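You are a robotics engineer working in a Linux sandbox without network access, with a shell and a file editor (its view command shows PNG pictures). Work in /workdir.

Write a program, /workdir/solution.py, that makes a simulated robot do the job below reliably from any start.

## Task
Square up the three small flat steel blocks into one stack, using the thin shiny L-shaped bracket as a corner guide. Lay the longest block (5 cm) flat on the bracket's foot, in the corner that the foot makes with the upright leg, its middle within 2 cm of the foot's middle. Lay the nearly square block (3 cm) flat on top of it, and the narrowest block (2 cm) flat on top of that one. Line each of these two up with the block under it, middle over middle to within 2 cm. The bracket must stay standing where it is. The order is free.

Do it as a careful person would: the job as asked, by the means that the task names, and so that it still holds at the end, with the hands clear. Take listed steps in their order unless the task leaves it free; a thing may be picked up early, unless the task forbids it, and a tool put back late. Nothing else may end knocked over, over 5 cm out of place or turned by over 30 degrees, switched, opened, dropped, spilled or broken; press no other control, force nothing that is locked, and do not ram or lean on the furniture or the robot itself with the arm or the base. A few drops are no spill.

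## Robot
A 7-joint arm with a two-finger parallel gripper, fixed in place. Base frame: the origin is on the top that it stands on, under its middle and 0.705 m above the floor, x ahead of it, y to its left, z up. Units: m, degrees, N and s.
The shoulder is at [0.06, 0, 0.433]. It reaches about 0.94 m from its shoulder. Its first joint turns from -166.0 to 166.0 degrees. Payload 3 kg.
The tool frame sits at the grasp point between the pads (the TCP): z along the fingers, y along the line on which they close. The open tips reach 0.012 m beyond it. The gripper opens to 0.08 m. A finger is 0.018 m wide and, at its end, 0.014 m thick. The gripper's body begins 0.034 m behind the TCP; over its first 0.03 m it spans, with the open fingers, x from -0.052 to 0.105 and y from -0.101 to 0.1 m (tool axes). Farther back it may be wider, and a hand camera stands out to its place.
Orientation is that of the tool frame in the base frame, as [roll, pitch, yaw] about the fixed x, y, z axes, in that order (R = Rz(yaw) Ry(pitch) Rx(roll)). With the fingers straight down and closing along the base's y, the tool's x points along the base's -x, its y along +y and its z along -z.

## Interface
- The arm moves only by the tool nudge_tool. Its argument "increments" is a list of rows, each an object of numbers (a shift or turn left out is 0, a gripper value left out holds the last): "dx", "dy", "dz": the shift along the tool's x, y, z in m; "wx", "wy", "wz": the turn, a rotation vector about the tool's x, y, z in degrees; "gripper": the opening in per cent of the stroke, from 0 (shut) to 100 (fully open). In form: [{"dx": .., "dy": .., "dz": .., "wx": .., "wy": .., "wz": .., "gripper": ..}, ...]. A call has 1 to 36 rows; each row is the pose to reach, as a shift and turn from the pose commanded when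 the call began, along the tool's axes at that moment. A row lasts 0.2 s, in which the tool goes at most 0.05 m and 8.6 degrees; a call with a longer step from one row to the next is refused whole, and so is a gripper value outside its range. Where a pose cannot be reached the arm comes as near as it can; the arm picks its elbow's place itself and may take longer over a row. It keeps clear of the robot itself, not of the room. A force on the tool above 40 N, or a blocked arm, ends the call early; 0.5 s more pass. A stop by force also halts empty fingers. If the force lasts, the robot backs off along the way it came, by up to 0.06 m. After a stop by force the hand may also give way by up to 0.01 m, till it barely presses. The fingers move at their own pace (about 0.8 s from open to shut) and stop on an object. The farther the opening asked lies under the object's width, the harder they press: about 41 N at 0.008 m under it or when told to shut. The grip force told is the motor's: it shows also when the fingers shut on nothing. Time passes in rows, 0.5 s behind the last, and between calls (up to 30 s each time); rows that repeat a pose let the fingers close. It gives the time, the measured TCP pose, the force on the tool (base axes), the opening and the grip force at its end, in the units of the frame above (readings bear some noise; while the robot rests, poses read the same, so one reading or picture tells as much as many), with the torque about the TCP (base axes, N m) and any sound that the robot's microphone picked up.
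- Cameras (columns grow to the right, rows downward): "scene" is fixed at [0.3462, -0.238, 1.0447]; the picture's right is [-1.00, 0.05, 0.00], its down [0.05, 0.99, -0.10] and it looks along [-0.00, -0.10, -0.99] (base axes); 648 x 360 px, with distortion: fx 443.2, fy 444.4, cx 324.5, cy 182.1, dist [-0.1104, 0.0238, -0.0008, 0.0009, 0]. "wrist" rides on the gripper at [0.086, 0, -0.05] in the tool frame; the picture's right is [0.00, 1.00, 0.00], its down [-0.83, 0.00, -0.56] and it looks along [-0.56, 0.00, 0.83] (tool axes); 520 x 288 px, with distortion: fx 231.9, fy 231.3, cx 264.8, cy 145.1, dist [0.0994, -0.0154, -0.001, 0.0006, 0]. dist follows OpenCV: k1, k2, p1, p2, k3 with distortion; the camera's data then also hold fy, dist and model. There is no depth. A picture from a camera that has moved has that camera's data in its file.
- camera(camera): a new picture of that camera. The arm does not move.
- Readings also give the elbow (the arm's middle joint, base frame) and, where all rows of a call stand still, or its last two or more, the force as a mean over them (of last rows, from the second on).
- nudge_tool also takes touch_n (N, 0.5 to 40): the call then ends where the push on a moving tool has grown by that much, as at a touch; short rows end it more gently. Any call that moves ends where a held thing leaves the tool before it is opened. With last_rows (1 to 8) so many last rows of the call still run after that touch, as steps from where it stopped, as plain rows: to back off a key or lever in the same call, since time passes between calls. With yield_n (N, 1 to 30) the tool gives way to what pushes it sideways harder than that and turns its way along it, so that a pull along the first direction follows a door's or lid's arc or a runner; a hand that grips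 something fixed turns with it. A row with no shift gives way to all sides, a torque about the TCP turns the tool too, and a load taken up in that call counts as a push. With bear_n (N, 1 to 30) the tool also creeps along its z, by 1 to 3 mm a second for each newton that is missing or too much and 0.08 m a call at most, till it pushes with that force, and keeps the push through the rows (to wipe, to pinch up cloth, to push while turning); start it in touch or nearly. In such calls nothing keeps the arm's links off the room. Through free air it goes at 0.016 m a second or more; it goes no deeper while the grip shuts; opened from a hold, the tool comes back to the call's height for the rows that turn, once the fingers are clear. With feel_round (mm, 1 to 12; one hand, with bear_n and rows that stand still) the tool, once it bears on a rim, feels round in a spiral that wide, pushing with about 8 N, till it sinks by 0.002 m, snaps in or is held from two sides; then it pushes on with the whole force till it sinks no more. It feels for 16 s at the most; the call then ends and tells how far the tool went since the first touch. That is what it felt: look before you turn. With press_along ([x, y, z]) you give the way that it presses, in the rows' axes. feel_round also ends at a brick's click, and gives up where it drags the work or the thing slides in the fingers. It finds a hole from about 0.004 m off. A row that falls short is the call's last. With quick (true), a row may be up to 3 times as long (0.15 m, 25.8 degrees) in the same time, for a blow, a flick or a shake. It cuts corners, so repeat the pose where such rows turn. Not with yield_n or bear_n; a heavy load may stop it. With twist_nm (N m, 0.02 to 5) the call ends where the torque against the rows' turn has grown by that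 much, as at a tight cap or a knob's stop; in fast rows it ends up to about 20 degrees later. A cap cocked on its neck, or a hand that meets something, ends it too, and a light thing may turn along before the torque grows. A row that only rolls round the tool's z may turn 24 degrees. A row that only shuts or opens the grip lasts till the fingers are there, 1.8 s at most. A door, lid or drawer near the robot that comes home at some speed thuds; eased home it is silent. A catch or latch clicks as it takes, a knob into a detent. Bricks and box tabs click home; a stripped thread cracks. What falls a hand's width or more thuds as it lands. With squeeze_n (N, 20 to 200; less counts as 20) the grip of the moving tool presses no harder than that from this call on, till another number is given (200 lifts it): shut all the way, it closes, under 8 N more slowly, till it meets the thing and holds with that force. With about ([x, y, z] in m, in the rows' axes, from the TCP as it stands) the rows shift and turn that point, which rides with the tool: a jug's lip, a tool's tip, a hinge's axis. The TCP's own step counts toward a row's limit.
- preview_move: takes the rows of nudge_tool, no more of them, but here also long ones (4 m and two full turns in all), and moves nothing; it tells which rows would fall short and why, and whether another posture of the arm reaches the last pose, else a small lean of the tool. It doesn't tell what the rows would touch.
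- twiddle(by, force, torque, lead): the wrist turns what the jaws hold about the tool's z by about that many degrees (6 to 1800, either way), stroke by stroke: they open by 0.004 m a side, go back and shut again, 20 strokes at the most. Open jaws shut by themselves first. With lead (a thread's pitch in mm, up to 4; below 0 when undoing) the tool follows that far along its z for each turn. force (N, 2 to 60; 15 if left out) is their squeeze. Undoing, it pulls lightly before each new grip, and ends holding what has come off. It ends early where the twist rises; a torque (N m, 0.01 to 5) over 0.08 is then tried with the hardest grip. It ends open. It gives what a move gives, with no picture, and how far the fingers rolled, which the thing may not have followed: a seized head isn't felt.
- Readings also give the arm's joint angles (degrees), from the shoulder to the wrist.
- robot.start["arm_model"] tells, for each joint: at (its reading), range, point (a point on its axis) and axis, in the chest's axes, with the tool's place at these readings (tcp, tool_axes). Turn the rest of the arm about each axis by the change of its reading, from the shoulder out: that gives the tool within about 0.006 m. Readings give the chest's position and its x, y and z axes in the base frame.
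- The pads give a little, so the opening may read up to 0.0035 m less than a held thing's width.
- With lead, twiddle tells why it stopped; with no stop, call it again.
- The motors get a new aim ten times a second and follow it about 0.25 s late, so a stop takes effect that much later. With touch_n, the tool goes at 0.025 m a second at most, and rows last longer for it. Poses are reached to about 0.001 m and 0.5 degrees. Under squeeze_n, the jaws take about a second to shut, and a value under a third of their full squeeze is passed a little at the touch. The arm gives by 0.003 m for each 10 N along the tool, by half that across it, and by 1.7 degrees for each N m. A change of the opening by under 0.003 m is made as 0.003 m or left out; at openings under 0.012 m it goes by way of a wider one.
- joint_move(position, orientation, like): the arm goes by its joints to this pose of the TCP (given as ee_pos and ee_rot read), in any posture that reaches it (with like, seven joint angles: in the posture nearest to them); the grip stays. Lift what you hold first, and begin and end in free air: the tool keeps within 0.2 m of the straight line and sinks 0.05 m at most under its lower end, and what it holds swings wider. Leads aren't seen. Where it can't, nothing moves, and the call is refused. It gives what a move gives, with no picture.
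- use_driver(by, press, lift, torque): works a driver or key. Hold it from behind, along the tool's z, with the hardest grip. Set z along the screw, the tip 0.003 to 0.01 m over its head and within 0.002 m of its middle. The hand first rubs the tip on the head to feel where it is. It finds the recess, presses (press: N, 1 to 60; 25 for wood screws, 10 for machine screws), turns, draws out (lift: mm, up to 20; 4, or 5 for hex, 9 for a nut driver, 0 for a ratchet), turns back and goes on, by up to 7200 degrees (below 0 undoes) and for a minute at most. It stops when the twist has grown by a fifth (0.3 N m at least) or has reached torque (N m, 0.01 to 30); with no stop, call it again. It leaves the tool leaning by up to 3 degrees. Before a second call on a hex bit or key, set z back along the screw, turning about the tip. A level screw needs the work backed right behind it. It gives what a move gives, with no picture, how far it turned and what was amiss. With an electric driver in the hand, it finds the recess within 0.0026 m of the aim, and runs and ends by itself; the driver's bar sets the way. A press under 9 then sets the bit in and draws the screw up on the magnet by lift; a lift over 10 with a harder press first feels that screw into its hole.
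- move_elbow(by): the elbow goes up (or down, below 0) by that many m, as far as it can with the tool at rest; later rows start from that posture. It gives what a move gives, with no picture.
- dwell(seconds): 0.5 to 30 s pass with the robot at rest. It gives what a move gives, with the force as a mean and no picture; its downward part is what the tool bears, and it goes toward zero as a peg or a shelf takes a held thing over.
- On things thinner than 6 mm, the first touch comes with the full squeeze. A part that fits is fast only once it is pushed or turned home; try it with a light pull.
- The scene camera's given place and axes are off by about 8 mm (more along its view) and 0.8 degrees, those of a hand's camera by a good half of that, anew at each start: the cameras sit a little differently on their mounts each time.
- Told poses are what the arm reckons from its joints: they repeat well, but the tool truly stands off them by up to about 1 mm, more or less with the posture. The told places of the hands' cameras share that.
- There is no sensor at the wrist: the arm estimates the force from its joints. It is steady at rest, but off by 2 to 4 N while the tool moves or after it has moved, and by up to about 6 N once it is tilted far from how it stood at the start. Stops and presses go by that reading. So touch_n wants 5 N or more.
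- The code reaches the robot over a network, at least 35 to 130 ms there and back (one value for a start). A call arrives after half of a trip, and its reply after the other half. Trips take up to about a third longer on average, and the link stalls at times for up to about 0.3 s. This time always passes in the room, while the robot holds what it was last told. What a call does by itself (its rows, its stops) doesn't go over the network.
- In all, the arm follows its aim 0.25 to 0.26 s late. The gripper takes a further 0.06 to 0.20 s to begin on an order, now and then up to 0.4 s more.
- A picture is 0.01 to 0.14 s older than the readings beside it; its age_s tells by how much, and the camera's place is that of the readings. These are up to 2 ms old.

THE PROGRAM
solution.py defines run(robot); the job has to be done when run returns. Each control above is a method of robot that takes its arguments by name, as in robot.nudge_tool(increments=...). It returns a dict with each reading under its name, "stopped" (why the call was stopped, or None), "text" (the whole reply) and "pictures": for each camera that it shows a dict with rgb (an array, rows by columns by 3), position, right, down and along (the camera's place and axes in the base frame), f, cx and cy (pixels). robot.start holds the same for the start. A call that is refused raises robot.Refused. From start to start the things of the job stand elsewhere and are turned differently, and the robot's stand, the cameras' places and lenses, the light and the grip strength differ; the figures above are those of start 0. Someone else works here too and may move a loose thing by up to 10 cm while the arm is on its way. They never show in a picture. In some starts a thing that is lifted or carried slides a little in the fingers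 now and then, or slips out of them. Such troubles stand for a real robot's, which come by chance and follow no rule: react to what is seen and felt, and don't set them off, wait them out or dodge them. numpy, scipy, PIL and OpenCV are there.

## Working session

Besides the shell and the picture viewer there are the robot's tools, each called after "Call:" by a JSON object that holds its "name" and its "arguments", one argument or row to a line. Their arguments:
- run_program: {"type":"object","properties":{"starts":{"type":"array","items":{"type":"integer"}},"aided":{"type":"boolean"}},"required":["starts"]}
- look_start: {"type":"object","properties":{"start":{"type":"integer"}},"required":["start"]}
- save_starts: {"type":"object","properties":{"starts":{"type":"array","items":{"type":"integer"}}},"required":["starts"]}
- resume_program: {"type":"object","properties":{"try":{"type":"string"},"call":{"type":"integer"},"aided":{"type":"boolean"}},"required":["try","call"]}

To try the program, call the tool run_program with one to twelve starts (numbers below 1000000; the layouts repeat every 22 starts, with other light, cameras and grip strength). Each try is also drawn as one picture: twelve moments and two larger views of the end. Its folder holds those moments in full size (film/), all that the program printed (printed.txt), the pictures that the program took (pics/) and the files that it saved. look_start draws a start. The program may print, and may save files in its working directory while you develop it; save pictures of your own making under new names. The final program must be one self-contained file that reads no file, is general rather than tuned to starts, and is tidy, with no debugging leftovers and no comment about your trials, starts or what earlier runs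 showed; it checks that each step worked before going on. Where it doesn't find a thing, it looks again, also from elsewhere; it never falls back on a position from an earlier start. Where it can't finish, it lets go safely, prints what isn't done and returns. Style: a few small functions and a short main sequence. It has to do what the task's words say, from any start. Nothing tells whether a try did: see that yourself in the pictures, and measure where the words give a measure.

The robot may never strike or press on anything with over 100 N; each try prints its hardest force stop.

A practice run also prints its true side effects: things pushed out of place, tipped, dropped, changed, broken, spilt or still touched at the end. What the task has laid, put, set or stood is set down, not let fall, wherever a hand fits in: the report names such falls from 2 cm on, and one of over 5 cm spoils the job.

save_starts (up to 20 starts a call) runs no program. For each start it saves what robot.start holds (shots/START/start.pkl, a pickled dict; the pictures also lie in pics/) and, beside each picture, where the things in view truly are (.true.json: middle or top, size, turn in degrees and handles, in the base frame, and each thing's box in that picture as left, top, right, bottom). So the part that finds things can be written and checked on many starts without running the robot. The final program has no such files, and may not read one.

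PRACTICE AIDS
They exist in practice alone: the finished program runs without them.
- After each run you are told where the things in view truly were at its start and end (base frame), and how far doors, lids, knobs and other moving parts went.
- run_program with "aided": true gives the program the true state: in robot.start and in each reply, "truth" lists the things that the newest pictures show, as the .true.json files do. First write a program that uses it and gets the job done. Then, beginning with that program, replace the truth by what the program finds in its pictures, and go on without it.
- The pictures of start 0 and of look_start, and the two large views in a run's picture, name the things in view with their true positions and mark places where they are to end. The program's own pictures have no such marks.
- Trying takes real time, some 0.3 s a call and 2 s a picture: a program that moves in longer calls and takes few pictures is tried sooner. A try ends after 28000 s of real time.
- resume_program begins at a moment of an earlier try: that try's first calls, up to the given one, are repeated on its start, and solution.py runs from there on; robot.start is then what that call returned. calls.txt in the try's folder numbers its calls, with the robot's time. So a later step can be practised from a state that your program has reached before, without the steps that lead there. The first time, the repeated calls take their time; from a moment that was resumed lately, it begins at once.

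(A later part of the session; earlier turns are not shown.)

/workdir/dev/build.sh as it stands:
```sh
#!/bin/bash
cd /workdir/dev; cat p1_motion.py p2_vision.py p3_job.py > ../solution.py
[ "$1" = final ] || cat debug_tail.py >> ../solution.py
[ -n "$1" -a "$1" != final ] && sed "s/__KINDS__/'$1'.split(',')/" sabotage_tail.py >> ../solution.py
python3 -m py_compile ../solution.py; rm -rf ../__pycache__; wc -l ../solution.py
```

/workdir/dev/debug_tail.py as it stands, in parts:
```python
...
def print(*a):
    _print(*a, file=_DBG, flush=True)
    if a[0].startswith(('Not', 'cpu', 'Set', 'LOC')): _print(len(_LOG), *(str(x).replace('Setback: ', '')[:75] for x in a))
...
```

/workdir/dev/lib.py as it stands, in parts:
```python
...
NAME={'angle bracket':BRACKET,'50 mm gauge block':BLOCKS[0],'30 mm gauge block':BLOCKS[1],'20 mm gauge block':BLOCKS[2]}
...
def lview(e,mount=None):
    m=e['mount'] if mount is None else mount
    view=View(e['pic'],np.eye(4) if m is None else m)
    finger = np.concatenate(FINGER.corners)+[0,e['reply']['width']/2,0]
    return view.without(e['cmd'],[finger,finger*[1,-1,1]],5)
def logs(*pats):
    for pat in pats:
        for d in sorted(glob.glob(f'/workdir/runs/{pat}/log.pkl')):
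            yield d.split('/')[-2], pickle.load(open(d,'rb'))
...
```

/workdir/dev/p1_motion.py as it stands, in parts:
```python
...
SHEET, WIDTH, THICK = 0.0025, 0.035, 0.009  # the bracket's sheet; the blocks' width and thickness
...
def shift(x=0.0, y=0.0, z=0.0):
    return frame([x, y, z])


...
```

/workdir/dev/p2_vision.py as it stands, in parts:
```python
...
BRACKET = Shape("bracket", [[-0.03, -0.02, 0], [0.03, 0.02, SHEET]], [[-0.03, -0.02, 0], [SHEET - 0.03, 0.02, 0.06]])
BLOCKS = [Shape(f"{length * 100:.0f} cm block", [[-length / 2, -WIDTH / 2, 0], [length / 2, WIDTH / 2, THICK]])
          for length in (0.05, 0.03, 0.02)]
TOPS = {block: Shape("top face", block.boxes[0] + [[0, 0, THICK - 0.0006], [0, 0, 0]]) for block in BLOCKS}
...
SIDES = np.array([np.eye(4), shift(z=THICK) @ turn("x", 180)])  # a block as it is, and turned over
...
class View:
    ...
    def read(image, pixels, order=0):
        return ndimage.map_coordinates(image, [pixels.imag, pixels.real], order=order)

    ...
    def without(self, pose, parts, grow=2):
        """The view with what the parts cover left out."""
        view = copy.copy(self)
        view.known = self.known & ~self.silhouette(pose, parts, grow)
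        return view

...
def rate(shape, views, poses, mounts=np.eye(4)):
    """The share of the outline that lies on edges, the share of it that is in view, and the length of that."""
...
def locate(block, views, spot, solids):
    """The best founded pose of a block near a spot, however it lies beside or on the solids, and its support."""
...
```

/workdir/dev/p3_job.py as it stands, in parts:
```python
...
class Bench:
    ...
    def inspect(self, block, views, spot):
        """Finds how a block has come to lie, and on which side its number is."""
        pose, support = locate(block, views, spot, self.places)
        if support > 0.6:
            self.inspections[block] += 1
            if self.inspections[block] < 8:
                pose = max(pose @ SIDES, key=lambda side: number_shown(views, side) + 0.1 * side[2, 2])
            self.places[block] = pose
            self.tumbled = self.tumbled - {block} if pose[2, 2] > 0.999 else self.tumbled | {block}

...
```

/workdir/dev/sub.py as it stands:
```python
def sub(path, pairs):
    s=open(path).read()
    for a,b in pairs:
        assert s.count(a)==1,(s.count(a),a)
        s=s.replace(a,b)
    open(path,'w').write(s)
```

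Call:
{"name": "run_program", "arguments": {
  "starts": [52,53,54,55],
  "aided": true
}}

```text
start 52: the program ran to its end; ended at 347 s after 197 calls; force stops 0; side effects: none; picture: runs/019_start52/film.png
truly, at the start (base frame, m): 50 mm gauge block middle [0.612, 0.554, 0.005], turned 135.0 degrees; angle bracket middle [0.511, 0.512, 0.03], turned 146.0 degrees; 30 mm gauge block middle [0.168, 0.291, 0.005], turned -45.0 degrees; 20 mm gauge block middle [0.205, 0.252, 0.005], turned -178.0 degrees; lens shutter middle [0.049, 0.483, 0.037], slid to 0.0 (shut 0.0, open 0.034); red scanner panel middle [-0.049, 0.403, 0.05], turned 45.0 degrees; battery latch middle [-0.141, 0.432, 0.106], turned to 0.0 degrees (shut 0.0, open 90.0); turntable plate middle [0.276, 0.742, 0.037], turned to 0.0 degrees (shut 0.0, open 360.0); battery pack middle [-0.155, 0.446, 0.084], turned 45.0 degrees; scanning turntable middle [0.287, 0.732, 0.015], turned 45.0 degrees; turntable switch middle [0.409, 0.703, 0.039], slid to 0.0 (shut 0.0, open 0.018)
truly, at the end (base frame, m): 50 mm gauge block middle [0.513, 0.51, 0.007], turned -34.0 degrees; angle bracket middle [0.512, 0.511, 0.03], turned 146.0 degrees; 30 mm gauge block middle [0.516, 0.508, 0.016], turned -34.0 degrees; 20 mm gauge block middle [0.515, 0.508, 0.025], turned -34.0 degrees; turntable switch middle [0.409, 0.703, 0.039], slid to 0.0 (shut 0.0, open 0.018); primed door hinge half middle [0.489, 0.799, 0.029], turned 65.0 degrees; scanning turntable middle [0.287, 0.732, 0.015], turned 45.0 degrees; turntable plate middle [0.276, 0.742, 0.037], turned to 0.0 degrees (shut 0.0, open 360.0); cast bearing flange middle [0.396, 0.905, 0.025], turned 45.0 degrees
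truly, parts that move: lens shutter slides from 0 (shut) to 34 (open) mm: 0 at the start, 0 to 0 on the way, 0 at the end; battery latch turns from 0 (shut) to 90 (open) degrees: 0 at the start, 0 to 0 on the way, 0 at the end; turntable plate turns from 0 (shut) to 360 (open) degrees: 0 at the start, 0 to 0 on the way, 0 at the end; turntable switch slides from 0 (shut) to 18 (open) mm: 0 at the start, 0 to 0 on the way, 0 at the end; scanner power key slides from 0 (shut) to 2 (open) mm: -0 at the start, -0 to -0 on the way, -0 at the end; scanner scan key slides from 0 (shut) to 2 (open) mm: -0 at the start, -0 to -0 on the way, -0 at the end
9 a block slipped out of the fingers
17 LOCATE 5 cm block [0.6113 0.5540 0.0000] yaw -48.6 tilt 0 support 0.89
17 LOCATED up 1.00 [1.12, 0.0]
34 Set harness 0.034 0.1
34 harness seat
38 LOCATE 3 cm block [0.4809 0.5281 0.0056] yaw -34.3 tilt 21 support 0.84
38 LOCATED up 0.93 [1.5, 0.0]
53 cpu 21.11844195

start 53: the program ran to its end; ended at 630 s after 359 calls; force stops 0; side effects: none; picture: runs/019_start53/film.png
truly, at the start (base frame, m): 50 mm gauge block middle [0.828, -0.114, 0.005], turned 131.0 degrees; angle bracket middle [0.621, -0.002, 0.03], turned 40.0 degrees; 30 mm gauge block middle [0.284, 0.032, 0.005], turned -147.0 degrees; 20 mm gauge block middle [0.553, -0.027, 0.005], turned -50.0 degrees; lens shutter middle [0.376, 0.307, 0.037], slid to 0.0 (shut 0.0, open 0.034); scanner power key middle [0.211, 0.198, 0.07], slid to -0.0 (shut 0.0, open 0.002); scanner scan key middle [0.211, 0.238, 0.07], slid to -0.0 (shut 0.0, open 0.002); red scanner panel middle [0.251, 0.32, 0.05], turned 0.0 degrees; turntable switch middle [0.786, 0.208, 0.039], slid to 0.0 (shut 0.0, open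 0.018); turntable plate middle [0.72, 0.33, 0.037], turned to 0.0 degrees (shut 0.0, open 360.0); scanning turntable middle [0.72, 0.315, 0.015], turned 0.0 degrees
truly, at the end (base frame, m): 50 mm gauge block middle [0.618, -0.004, 0.007], turned -141.0 degrees; angle bracket middle [0.62, -0.003, 0.03], turned 39.0 degrees; 30 mm gauge block middle [0.615, -0.006, 0.016], turned 40.0 degrees; 20 mm gauge block middle [0.615, -0.006, 0.025], turned -141.0 degrees; turntable switch middle [0.786, 0.208, 0.039], slid to 0.0 (shut 0.0, open 0.018); scanning turntable middle [0.72, 0.315, 0.015], turned 0.0 degrees; turntable plate middle [0.72, 0.33, 0.037], turned to 0.0 degrees (shut 0.0, open 360.0); primed door hinge half middle [0.91, 0.22, 0.029], turned 20.0 degrees
truly, parts that move: lens shutter slides from 0 (shut) to 34 (open) mm: 0 at the start, 0 to 0 on the way, 0 at the end; scanner power key slides from 0 (shut) to 2 (open) mm: -0 at the start, -0 to -0 on the way, -0 at the end; scanner scan key slides from 0 (shut) to 2 (open) mm: -0 at the start, -0 to -0 on the way, -0 at the end; turntable switch slides from 0 (shut) to 18 (open) mm: 0 at the start, 0 to 0 on the way, 0 at the end; turntable plate turns from 0 (shut) to 360 (open) degrees: 0 at the start, 0 to 0 on the way, 0 at the end; battery latch turns from 0 (shut) to 90 (open) degrees: 0 at the start, 0 to 0 on the way, 0 at the end
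10 a block slipped out of the fingers
18 LOCATE 5 cm block [0.7215 -0.0407 0.0000] yaw -85.9 tilt 0 support 0.91
18 LOCATED up 1.00 [1.66, 0.0]
20 a block slipped out of the fingers
28 LOCATE 5 cm block [0.7212 -0.0404 0.0000] yaw -86.1 tilt 0 support 0.91
28 LOCATED up 1.00 [1.66, 0.0]
30 a block slipped out of the fingers
38 LOCATE 5 cm block [0.7211 -0.0605 0.0000] yaw -22.0 tilt 0 support 0.93
38 LOCATED up 1.00 [1.65, 0.0]
48 Set harness 0.029 0.064
48 harness seat
52 LOCATE 3 cm block [0.6615 0.0364 0.0000] yaw 44.2 tilt 0 support 0.90
52 LOCATED up -1.00 [0.0, -1.43]
56 LOCATE 3 cm block [0.6609 0.0356 0.0000] yaw 45.2 tilt 0 support 0.92
56 LOCATED up -1.00 [0.0, -1.27]
58 a block slipped out of the fingers
66 LOCATE 3 cm block [0.4387 -0.0032 0.0000] yaw 75.7 tilt 0 support 0.90
66 LOCATED up 1.00 [1.66, 0.0]
76 Set harness 0.028 0.089
76 harness seat
80 LOCATE 2 cm block [0.6515 0.0199 0.0101] yaw 34.9 tilt 89 support 0.89
80 LOCATED up 0.02 [0.22, -0.22]
82 a block slipped out of the fingers
86 LOCATE 2 cm block [0.6190 -0.0035 0.0214] yaw 40.2 tilt 4 support 0.60
86 LOCATED up -1.00 [0.0, -1.22]
86 there is no way to move the 2 cm block
90 LOCATE 2 cm block [0.6338 0.0084 0.0116] yaw 41.1 tilt 7 support 0.53
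94 LOCATE 2 cm block [0.6754 -0.1265 0.0000] yaw -61.4 tilt 0 support 0.82
94 LOCATED up 1.00 [1.66, 0.0]
101 cpu 44.264103207

start 54: the program ran to its end; ended at 420 s after 232 calls; force stops 0; side effects: none; picture: runs/019_start54/film.png
truly, at the start (base frame, m): 50 mm gauge block middle [0.879, 0.004, 0.005], turned 111.0 degrees; angle bracket middle [0.735, 0.101, 0.03], turned 86.0 degrees; 30 mm gauge block middle [0.609, -0.084, 0.005], turned 158.0 degrees; 20 mm gauge block middle [0.511, 0.002, 0.005], turned -112.0 degrees; lens shutter middle [0.376, 0.307, 0.037], slid to 0.0 (shut 0.0, open 0.034); red scanner panel middle [0.251, 0.32, 0.05], turned 0.0 degrees; battery latch middle [0.206, 0.405, 0.106], turned to 0.0 degrees (shut 0.0, open 90.0); battery pack middle [0.206, 0.425, 0.084], turned 0.0 degrees; scanner scan key middle [0.211, 0.238, 0.07], slid to -0.0 (shut 0.0, open 0.002); scanner power key middle [0.211, 0.198, 0.07], slid to -0.0 (shut 0.0, open 0.002); bright steel bracket middle [0.55, 0.56, 0.02], turned 0.0 degrees; calibration block middle [0.42, 0.67, 0.045], turned 8.0 degrees; turntable plate middle [0.72, 0.33, 0.037], turned to 0.0 degrees (shut 0.0, open 360.0); scanning turntable middle [0.72, 0.315, 0.015], turned 0.0 degrees
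truly, at the end (base frame, m): 50 mm gauge block middle [0.74, 0.078, 0.007], turned -105.0 degrees; angle bracket middle [0.741, 0.08, 0.03], turned 75.0 degrees; 30 mm gauge block middle [0.74, 0.075, 0.016], turned -104.0 degrees; 20 mm gauge block middle [0.74, 0.076, 0.025], turned 76.0 degrees; turntable switch middle [0.786, 0.208, 0.039], slid to 0.0 (shut 0.0, open 0.018); primed door hinge half middle [0.91, 0.22, 0.029], turned 20.0 degrees; scanning turntable middle [0.72, 0.315, 0.015], turned 0.0 degrees; turntable plate middle [0.72, 0.33, 0.037], turned to 0.0 degrees (shut 0.0, open 360.0); cast bearing flange middle [0.92, 0.36, 0.025], turned 0.0 degrees; microfibre cloth middle [1.127, 0.248, 0.003], its own corners [[1.027, 0.145, 0.003], [1.224, 0.146, 0.003], [1.224, 0.344, 0.003], [1.027, 0.343, 0.004]], 100% lying open
truly, parts that move: lens shutter slides from 0 (shut) to 34 (open) mm: 0 at the start, 0 to 0 on the way, 0 at the end; battery latch turns from 0 (shut) to 90 (open) degrees: 0 at the start, 0 to 0 on the way, 0 at the end; scanner scan key slides from 0 (shut) to 2 (open) mm: -0 at the start, -0 to -0 on the way, -0 at the end; scanner power key slides from 0 (shut) to 2 (open) mm: -0 at the start, -0 to -0 on the way, -0 at the end; turntable plate turns from 0 (shut) to 360 (open) degrees: 0 at the start, 0 to 0 on the way, 0 at the end; turntable switch slides from 0 (shut) to 18 (open) mm: 0 at the start, 0 to 0 on the way, 0 at the end
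10 Set harness 0.017 0.052
10 harness seat
14 the bracket is not where it was
19 LOCATE 5 cm block [0.7420 0.0968 0.0021] yaw 78.0 tilt 2 support 0.86
19 LOCATED up 1.00 [1.68, 0.0]
36 Set harness 0.028 0.055
36 harness seat
40 LOCATE 3 cm block [0.7476 0.1142 0.0055] yaw 76.3 tilt 20 support 0.84
40 LOCATED up 0.94 [1.52, 0.0]
50 Set harness 0.009 0.06
50 harness seat
54 LOCATE 2 cm block [0.7433 0.0832 0.0201] yaw 76.1 tilt 4 support 0.76
54 LOCATED up 1.00 [1.62, 0.0]
61 cpu 26.014316135999998

start 55: the program ran to its end; ended at 428 s after 257 calls; force stops 0; side effects: gauge block on the floor; gauge block was dropped, not set down; picture: runs/019_start55/film.png
truly, at the start (base frame, m): 50 mm gauge block middle [0.758, 0.08, 0.005], turned -89.0 degrees; angle bracket middle [0.405, -0.051, 0.03], turned -92.0 degrees; 30 mm gauge block middle [0.29, -0.06, 0.005], turned 45.0 degrees; 20 mm gauge block middle [0.361, 0.092, 0.005], turned 87.0 degrees; turntable switch middle [0.786, 0.208, 0.039], slid to 0.0 (shut 0.0, open 0.018); turntable plate middle [0.72, 0.33, 0.037], turned to 0.0 degrees (shut 0.0, open 360.0); scanning turntable middle [0.72, 0.315, 0.015], turned 0.0 degrees; red scanner panel middle [0.251, 0.32, 0.05], turned 0.0 degrees
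truly, at the end (base frame, m): scanner power key middle [0.211, 0.198, 0.07], slid to -0.0 (shut 0.0, open 0.002)
truly, parts that move: turntable switch slides from 0 (shut) to 18 (open) mm: 0 at the start, 0 to 0 on the way, 0 at the end; turntable plate turns from 0 (shut) to 360 (open) degrees: 0 at the start, 0 to 0 on the way, 0 at the end; lens shutter slides from 0 (shut) to 34 (open) mm: 0 at the start, 0 to 0 on the way, 0 at the end; battery latch turns from 0 (shut) to 90 (open) degrees: 0 at the start, 0 to 0 on the way, 0 at the end; matting spray trigger turns from 0 (shut) to 20 (open) degrees: -0 at the start, -0 to -0 on the way, -0 at the end; scanner scan key slides from 0 (shut) to 2 (open) mm: -0 at the start, -0 to -0 on the way, -0 at the end; laptop power key slides from 0 (shut) to 2 (open) mm: -0 at the start, -0 to -0 on the way, -0 at the end; scanner power key slides from 0 (shut) to 2 (open) mm: -0 at the start, -0 to -0 on the way, -0 at the end
9 Set harness 0.005 0.1
9 harness seat
13 LOCATE 5 cm block [0.4047 -0.0517 0.0019] yaw 88.2 tilt 1 support 0.81
13 LOCATED up 1.00 [0.96, 0.0]
23 Set harness 0.008 0.089
23 harness seat
27 LOCATE 3 cm block [0.4051 -0.0546 0.0101] yaw -91.2 tilt 2 support 0.81
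27 LOCATED up 1.00 [0.64, 0.0]
37 Set harness 0.018 0.072
37 harness seat
41 LOCATE 2 cm block [0.4045 -0.0509 0.0204] yaw -90.7 tilt 2 support 0.56
45 LOCATE 2 cm block [0.4040 -0.0519 0.0191] yaw 90.0 tilt 4 support 0.58
58 LOCATE 2 cm block [0.8076 0.2033 0.0205] yaw 89.1 tilt 2 support 0.43
72 Not done: the 2 cm block is not on the stack.
72 cpu 26.602215407
```

```bash
cd /workdir/runs/019_start53 && grep "PLAN\|STOP\|Setb\|lower\|LOCATE " debug.txt | cut -c1-190 | head -42; cat /workdir/dev/t29.py
```

```text
PLAN 5 cm block from [0.8289 -0.1157 0.0000] yaw -49.7 to [0.6184 -0.0049 0.0025] yaw -140.8 aside False span 0.035 lean 30 offset [0. 0.] cost 0.25
     lower touch=False z 0.0159 goal 0.0159 F [-0.4, -0.7, -1.3]
     STOP joint_move 55.0 [0.7249, -0.0422, 0.1238] the held thing left the tool; the commanded pose is now the measured one None
Setback: a block slipped out of the fingers
LOCATE 5 cm block [0.7215 -0.0407 0.0000] yaw -85.9 tilt 0 support 0.91
PLAN 5 cm block from [0.7215 -0.0407 0.0000] yaw 94.1 to [0.6180 -0.0045 0.0025] yaw -140.4 aside False span 0.035 lean 20 offset [-0.01  0.  ] cost 0.30
     lower touch=False z 0.0154 goal 0.0154 F [0.6, -1.7, -2.1]
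     STOP nudge_tool 108.7 [0.7221, -0.052, 0.0772] stopped in row 4: the held thing left the tool; the commanded pose is now the measured one None
Setback: a block slipped out of the fingers
LOCATE 5 cm block [0.7212 -0.0404 0.0000] yaw -86.1 tilt 0 support 0.91
PLAN 5 cm block from [0.7212 -0.0404 0.0000] yaw 93.9 to [0.6182 -0.0049 0.0025] yaw -140.6 aside False span 0.035 lean 20 offset [-0.01  0.  ] cost 0.30
     lower touch=False z 0.0154 goal 0.0154 F [2.1, -1.7, -1.8]
     STOP nudge_tool 164.7 [0.7217, -0.051, 0.0996] stopped in row 5: the held thing left the tool; the commanded pose is now the measured one None
Setback: a block slipped out of the fingers
LOCATE 5 cm block [0.7211 -0.0605 0.0000] yaw -22.0 tilt 0 support 0.93
PLAN 5 cm block from [0.7211 -0.0605 0.0000] yaw 158.0 to [0.6181 -0.0049 0.0025] yaw -140.6 aside False span 0.035 lean 20 offset [-0.01  0.  ] cost 0.30
     lower touch=False z 0.0154 goal 0.0154 F [0.4, -1.7, 0.3]
     lower touch=True z 0.0209 goal 0.0134 F [2.0, -0.3, -1.2]
PLAN 3 cm block from [0.2862 0.0301 0.0000] yaw -147.4 to [0.6169 -0.0053 0.0115] yaw -140.7 aside False span 0.035 lean 20 offset [0. 0.] cost 0.00
     lower touch=False z 0.0154 goal 0.0154 F [1.0, -2.4, -0.9]
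Setback: harness seat
LOCATE 3 cm block [0.6615 0.0364 0.0000] yaw 44.2 tilt 0 support 0.90
LOCATE 3 cm block [0.6609 0.0356 0.0000] yaw 45.2 tilt 0 support 0.92
PLAN 3 cm block from [0.6609 0.0356 0.0090] yaw 45.2 to [0.4378 -0.0039 0.0157] yaw 60.0 aside False span 0.035 lean 30 offset [ 0.006 -0.   ] cost 4.06
     lower touch=False z 0.0159 goal 0.0159 F [1.0, -0.4, -0.9]
     STOP nudge_tool 351.9 [0.4341, -0.0096, 0.0792] stopped in row 10: the held thing left the tool; the commanded pose is now the measured one None
Setback: a block slipped out of the fingers
LOCATE 3 cm block [0.4387 -0.0032 0.0000] yaw 75.7 tilt 0 support 0.90
PLAN 3 cm block from [0.4387 -0.0032 0.0000] yaw 75.7 to [0.6168 -0.0052 0.0115] yaw -140.5 aside False span 0.035 lean 20 offset [-0.006  0.   ] cost 0.30
     lower touch=False z 0.0154 goal 0.0154 F [1.7, -2.1, -2.7]
     lower touch=True z 0.0274 goal 0.0224 F [0.3, -1.1, 1.4]
PLAN 2 cm block from [0.5544 -0.0287 0.0000] yaw -50.5 to [0.4800 0.0000 0.0000] yaw 90.0 aside False span 0.020 lean 20 offset [0. 0.] cost 1.00
     lower touch=False z 0.0154 goal 0.0154 F [2.3, -0.9, -1.5]
Setback: harness seat
LOCATE 2 cm block [0.6515 0.0199 0.0101] yaw 34.9 tilt 89 support 0.89
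PLAN 2 cm block from [0.6515 0.0199 0.0101] yaw 34.9 to [0.6170 -0.0054 0.0205] yaw -140.7 aside False span 0.035 lean 60 offset [-0.004  0.   ] cost 4.30
     lower touch=False z 0.0144 goal 0.0144 F [0.1, 0.3, 0.9]
     STOP nudge_tool 518.0 [0.6632, 0.0295, 0.1186] stopped in row 6: the held thing left the tool; the commanded pose is now the measured one None
Setback: a block slipped out of the fingers
LOCATE 2 cm block [0.6190 -0.0035 0.0214] yaw 40.2 tilt 4 support 0.60
Setback: there is no way to move the 2 cm block
LOCATE 2 cm block [0.6338 0.0084 0.0116] yaw 41.1 tilt 7 support 0.53
exec(open('/workdir/dev/lib.py').read())
for name,L in logs(*sys.argv[1:]):
    i=0
    while i+3<len(L):
        if all(L[j]['who'][1]=='follow' for j in range(i,i+4)) and L[i]['cmd'][2,3]>.15 and all(L[j]['cmd'][2,3]<.15 for j in range(i+1,i+4)):
            places={next(x for x in [BRACKET,*BLOCKS] if x.name==k):p for k,p in L[i+3]['places'].items()}
            blk=BLOCKS[L[i]['stacked']]; t=[t for e in L[i:i+4] for t in e['truth'] if NAME.get(t['name']) is blk]
            if t:
                views=[lview(e).without(places[BRACKET],BRACKET.corners[1:]) for e in L[i:i+4]]
                pose,sup=locate(blk,views,np.array(t[0]['centre'][:2]),places)
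                print(name,i,blk.name,'true tilt',t[0]['tilt'],'up %.2f sup %.2f'%(pose[2,2],sup),'normal',pose[:3,2],[round(float(number_shown(views,s)),2) for s in pose@SIDES])
            i+=4
        else: i+=1
```

```bash
cd /workdir/dev && cat > t33.py <<'E'
# support of true and false results of locate near the bracket
exec(open('/workdir/dev/lib.py').read())
rows=[]
for name,L in logs(*sys.argv[1:]):
    i=0; seen=set()
    while i+3<len(L):
        G=L[i:i+4]; i+=1
        if not (all(e['who'][2]=='review' for e in G) or all(e['who'][1]=='follow' for e in G) and G[0]['cmd'][2,3]>.15 and all(e['cmd'][2,3]<.15 for e in G[1:])): continue
        i+=3
        T={NAME[t['name']]:t for e in G for t in e['truth'] or [] if t['name'] in NAME}
        if 'bracket' not in G[3]['places'] or BRACKET not in T: continue
        places={next(x for x in [BRACKET,*BLOCKS] if x.name==k):p for k,p in G[3]['places'].items()}
        k=G[3]['stacked']
        if k==3: continue
        blk=BLOCKS[k]; places.pop(blk,None)
        spot=places[BRACKET][:2,3] if G[0]['who'][2]=='review' else np.mean([e['cmd'][:2,3] for e in G[1:]],0)
        if np.linalg.norm(spot-places[BRACKET][:2,3])>.08: continue
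        there=blk in T and np.linalg.norm(T[blk]['centre'][:2]-spot)<.09
        if not there and k in seen: continue
        seen.add(k)
        views=[lview(e).without(places[BRACKET],BRACKET.corners[1:]) for e in G]
        pose,sup=locate(blk,views,spot,places)
        err=np.linalg.norm((pose@shift(z=THICK/2))[:3,3]-T[blk]['centre']) if blk in T else 1
        top=max(rate(TOPS[blk],views,pose@SIDES)[0]) if abs(pose[2,2])<.5 else rate(TOPS[blk],views,pose[None])[0][0]
        rows.append((there,err<.004,sup,top))
        if there or sup>.55: print(name,i-4,blk.name,'there' if there else '-----',f'err {err*1e3:.1f} sup {sup:.2f} top {top:.2f}',flush=True)
r=np.array(rows); f=r[r[:,1]==0]; print(len(f),'false: sup',np.sort(f[:,2])[-6:],'top',np.sort(f[:,3])[-6:])
E
(python3 t33.py '018*' '016*' '015*' > /tmp/a.txt &  python3 t33.py '019*' '014*' > /tmp/b.txt; wait); cat /tmp/a.txt /tmp/b.txt
```

```text
018_start43 10 5 cm block there err 1.6 sup 0.82 top 0.81
018_start43 14 5 cm block there err 1.3 sup 0.84 top 0.82
018_start43 21 3 cm block there err 1.7 sup 0.92 top 0.89
018_start43 49 2 cm block there err 1.0 sup 0.90 top 0.85
018_start43 53 2 cm block there err 1.5 sup 0.93 top 0.91
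018_start49 13 5 cm block there err 1.1 sup 0.84 top 0.89
018_start49 17 5 cm block there err 1.0 sup 0.87 top 0.86
018_start49 38 3 cm block there err 1.0 sup 0.83 top 0.84
018_start49 42 5 cm block there err 5.9 sup 0.65 top 0.63
018_start49 46 5 cm block there err 4.8 sup 0.69 top 0.66
018_start49 81 5 cm block there err 2.0 sup 0.92 top 0.90
018_start49 130 2 cm block there err 1.1 sup 0.80 top 0.82
018_start49 134 2 cm block there err 1.0 sup 0.79 top 0.83
018_start49 150 2 cm block there err 1.9 sup 0.88 top 0.76
018_start51 56 2 cm block ----- err 320.5 sup 0.59 top 0.43
016_start56 28 2 cm block ----- err 183.2 sup 0.56 top 0.74
016_start56 34 3 cm block there err 1.5 sup 0.82 top 0.83
016_start56 38 3 cm block there err 1.1 sup 0.85 top 0.88
016_start56 44 3 cm block there err 0.5 sup 0.82 top 0.84
016_start56 48 3 cm block there err 0.9 sup 0.77 top 0.80
015_start30 25 2 cm block ----- err 401.7 sup 0.62 top 0.50
015_start32 10 5 cm block ----- err 3.1 sup 0.61 top 0.50
015_start32 26 2 cm block ----- err 245.8 sup 0.59 top 0.48
26 false: sup [0.56 0.59 0.59 0.62 0.65 0.69] top [0.5  0.52 0.53 0.63 0.66 0.74]
019_start52 34 3 cm block there err 0.6 sup 0.84 top 0.85
019_start52 41 2 cm block ----- err 402.1 sup 0.57 top 0.48
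019_start53 48 3 cm block there err 1.0 sup 0.90 top 0.87
019_start53 52 3 cm block there err 1.5 sup 0.92 top 0.93
019_start53 69 2 cm block there err 1.8 sup 0.90 top 0.90
019_start53 76 2 cm block there err 1.3 sup 0.89 top 0.81
019_start54 10 5 cm block there err 1.3 sup 0.86 top 0.92
019_start54 15 5 cm block there err 1.1 sup 0.86 top 0.91
019_start54 21 5 cm block there err 1.6 sup 0.94 top 0.90
019_start54 36 3 cm block there err 0.7 sup 0.84 top 0.86
019_start54 43 2 cm block ----- err 244.0 sup 0.57 top 0.45
019_start54 50 2 cm block there err 0.7 sup 0.76 top 0.80
019_start55 9 5 cm block there err 0.9 sup 0.81 top 0.78
019_start55 23 3 cm block there err 1.5 sup 0.81 top 0.84
019_start55 30 2 cm block ----- err 151.6 sup 0.58 top 0.45
014_start30 9 5 cm block ----- err 1.6 sup 0.89 top 0.89
014_start30 58 2 cm block ----- err 400.4 sup 0.60 top 0.47
014_start31 22 2 cm block there err 0.6 sup 0.91 top 0.90
014_start35 13 5 cm block there err 1.5 sup 0.93 top 0.90
014_start35 29 2 cm block ----- err 198.5 sup 0.57 top 0.48
014_start36 19 2 cm block ----- err 330.9 sup 0.63 top 0.51
014_start39 26 2 cm block ----- err 233.7 sup 0.56 top 0.36
014_start40 40 2 cm block there err 2.6 sup 0.93 top 0.95
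014_start41 33 2 cm block ----- err 498.0 sup 0.58 top 0.47
014_start41 57 2 cm block there err 1.6 sup 0.82 top 0.63
014_start41 61 2 cm block there err 1.5 sup 0.81 top 0.60
014_start41 69 2 cm block there err 1.6 sup 0.87 top 0.64
014_start41 73 2 cm block there err 1.5 sup 0.82 top 0.61
014_start41 85 2 cm block there err 1.5 sup 0.84 top 0.61
014_start41 89 2 cm block there err 1.7 sup 0.82 top 0.60
014_start41 101 2 cm block there err 1.4 sup 0.87 top 0.63
014_start41 105 2 cm block there err 1.6 sup 0.81 top 0.62
014_start41 117 2 cm block there err 1.7 sup 0.84 top 0.61
014_start41 121 2 cm block there err 1.6 sup 0.84 top 0.62
014_start42 29 2 cm block ----- err 2.4 sup 0.65 top 0.64
28 false: sup [0.57 0.57 0.58 0.58 0.6  0.63] top [0.47 0.48 0.48 0.5  0.51 0.54]
```

```bash
cd /workdir/dev && python3 - <<'E'
from sub import sub
sub('p3_job.py', [("        if support > 0.6:\n            self.inspections", "        if support > 0.7:\n            self.inspections")])
E
./build.sh
```

```text
974 ../solution.py
```

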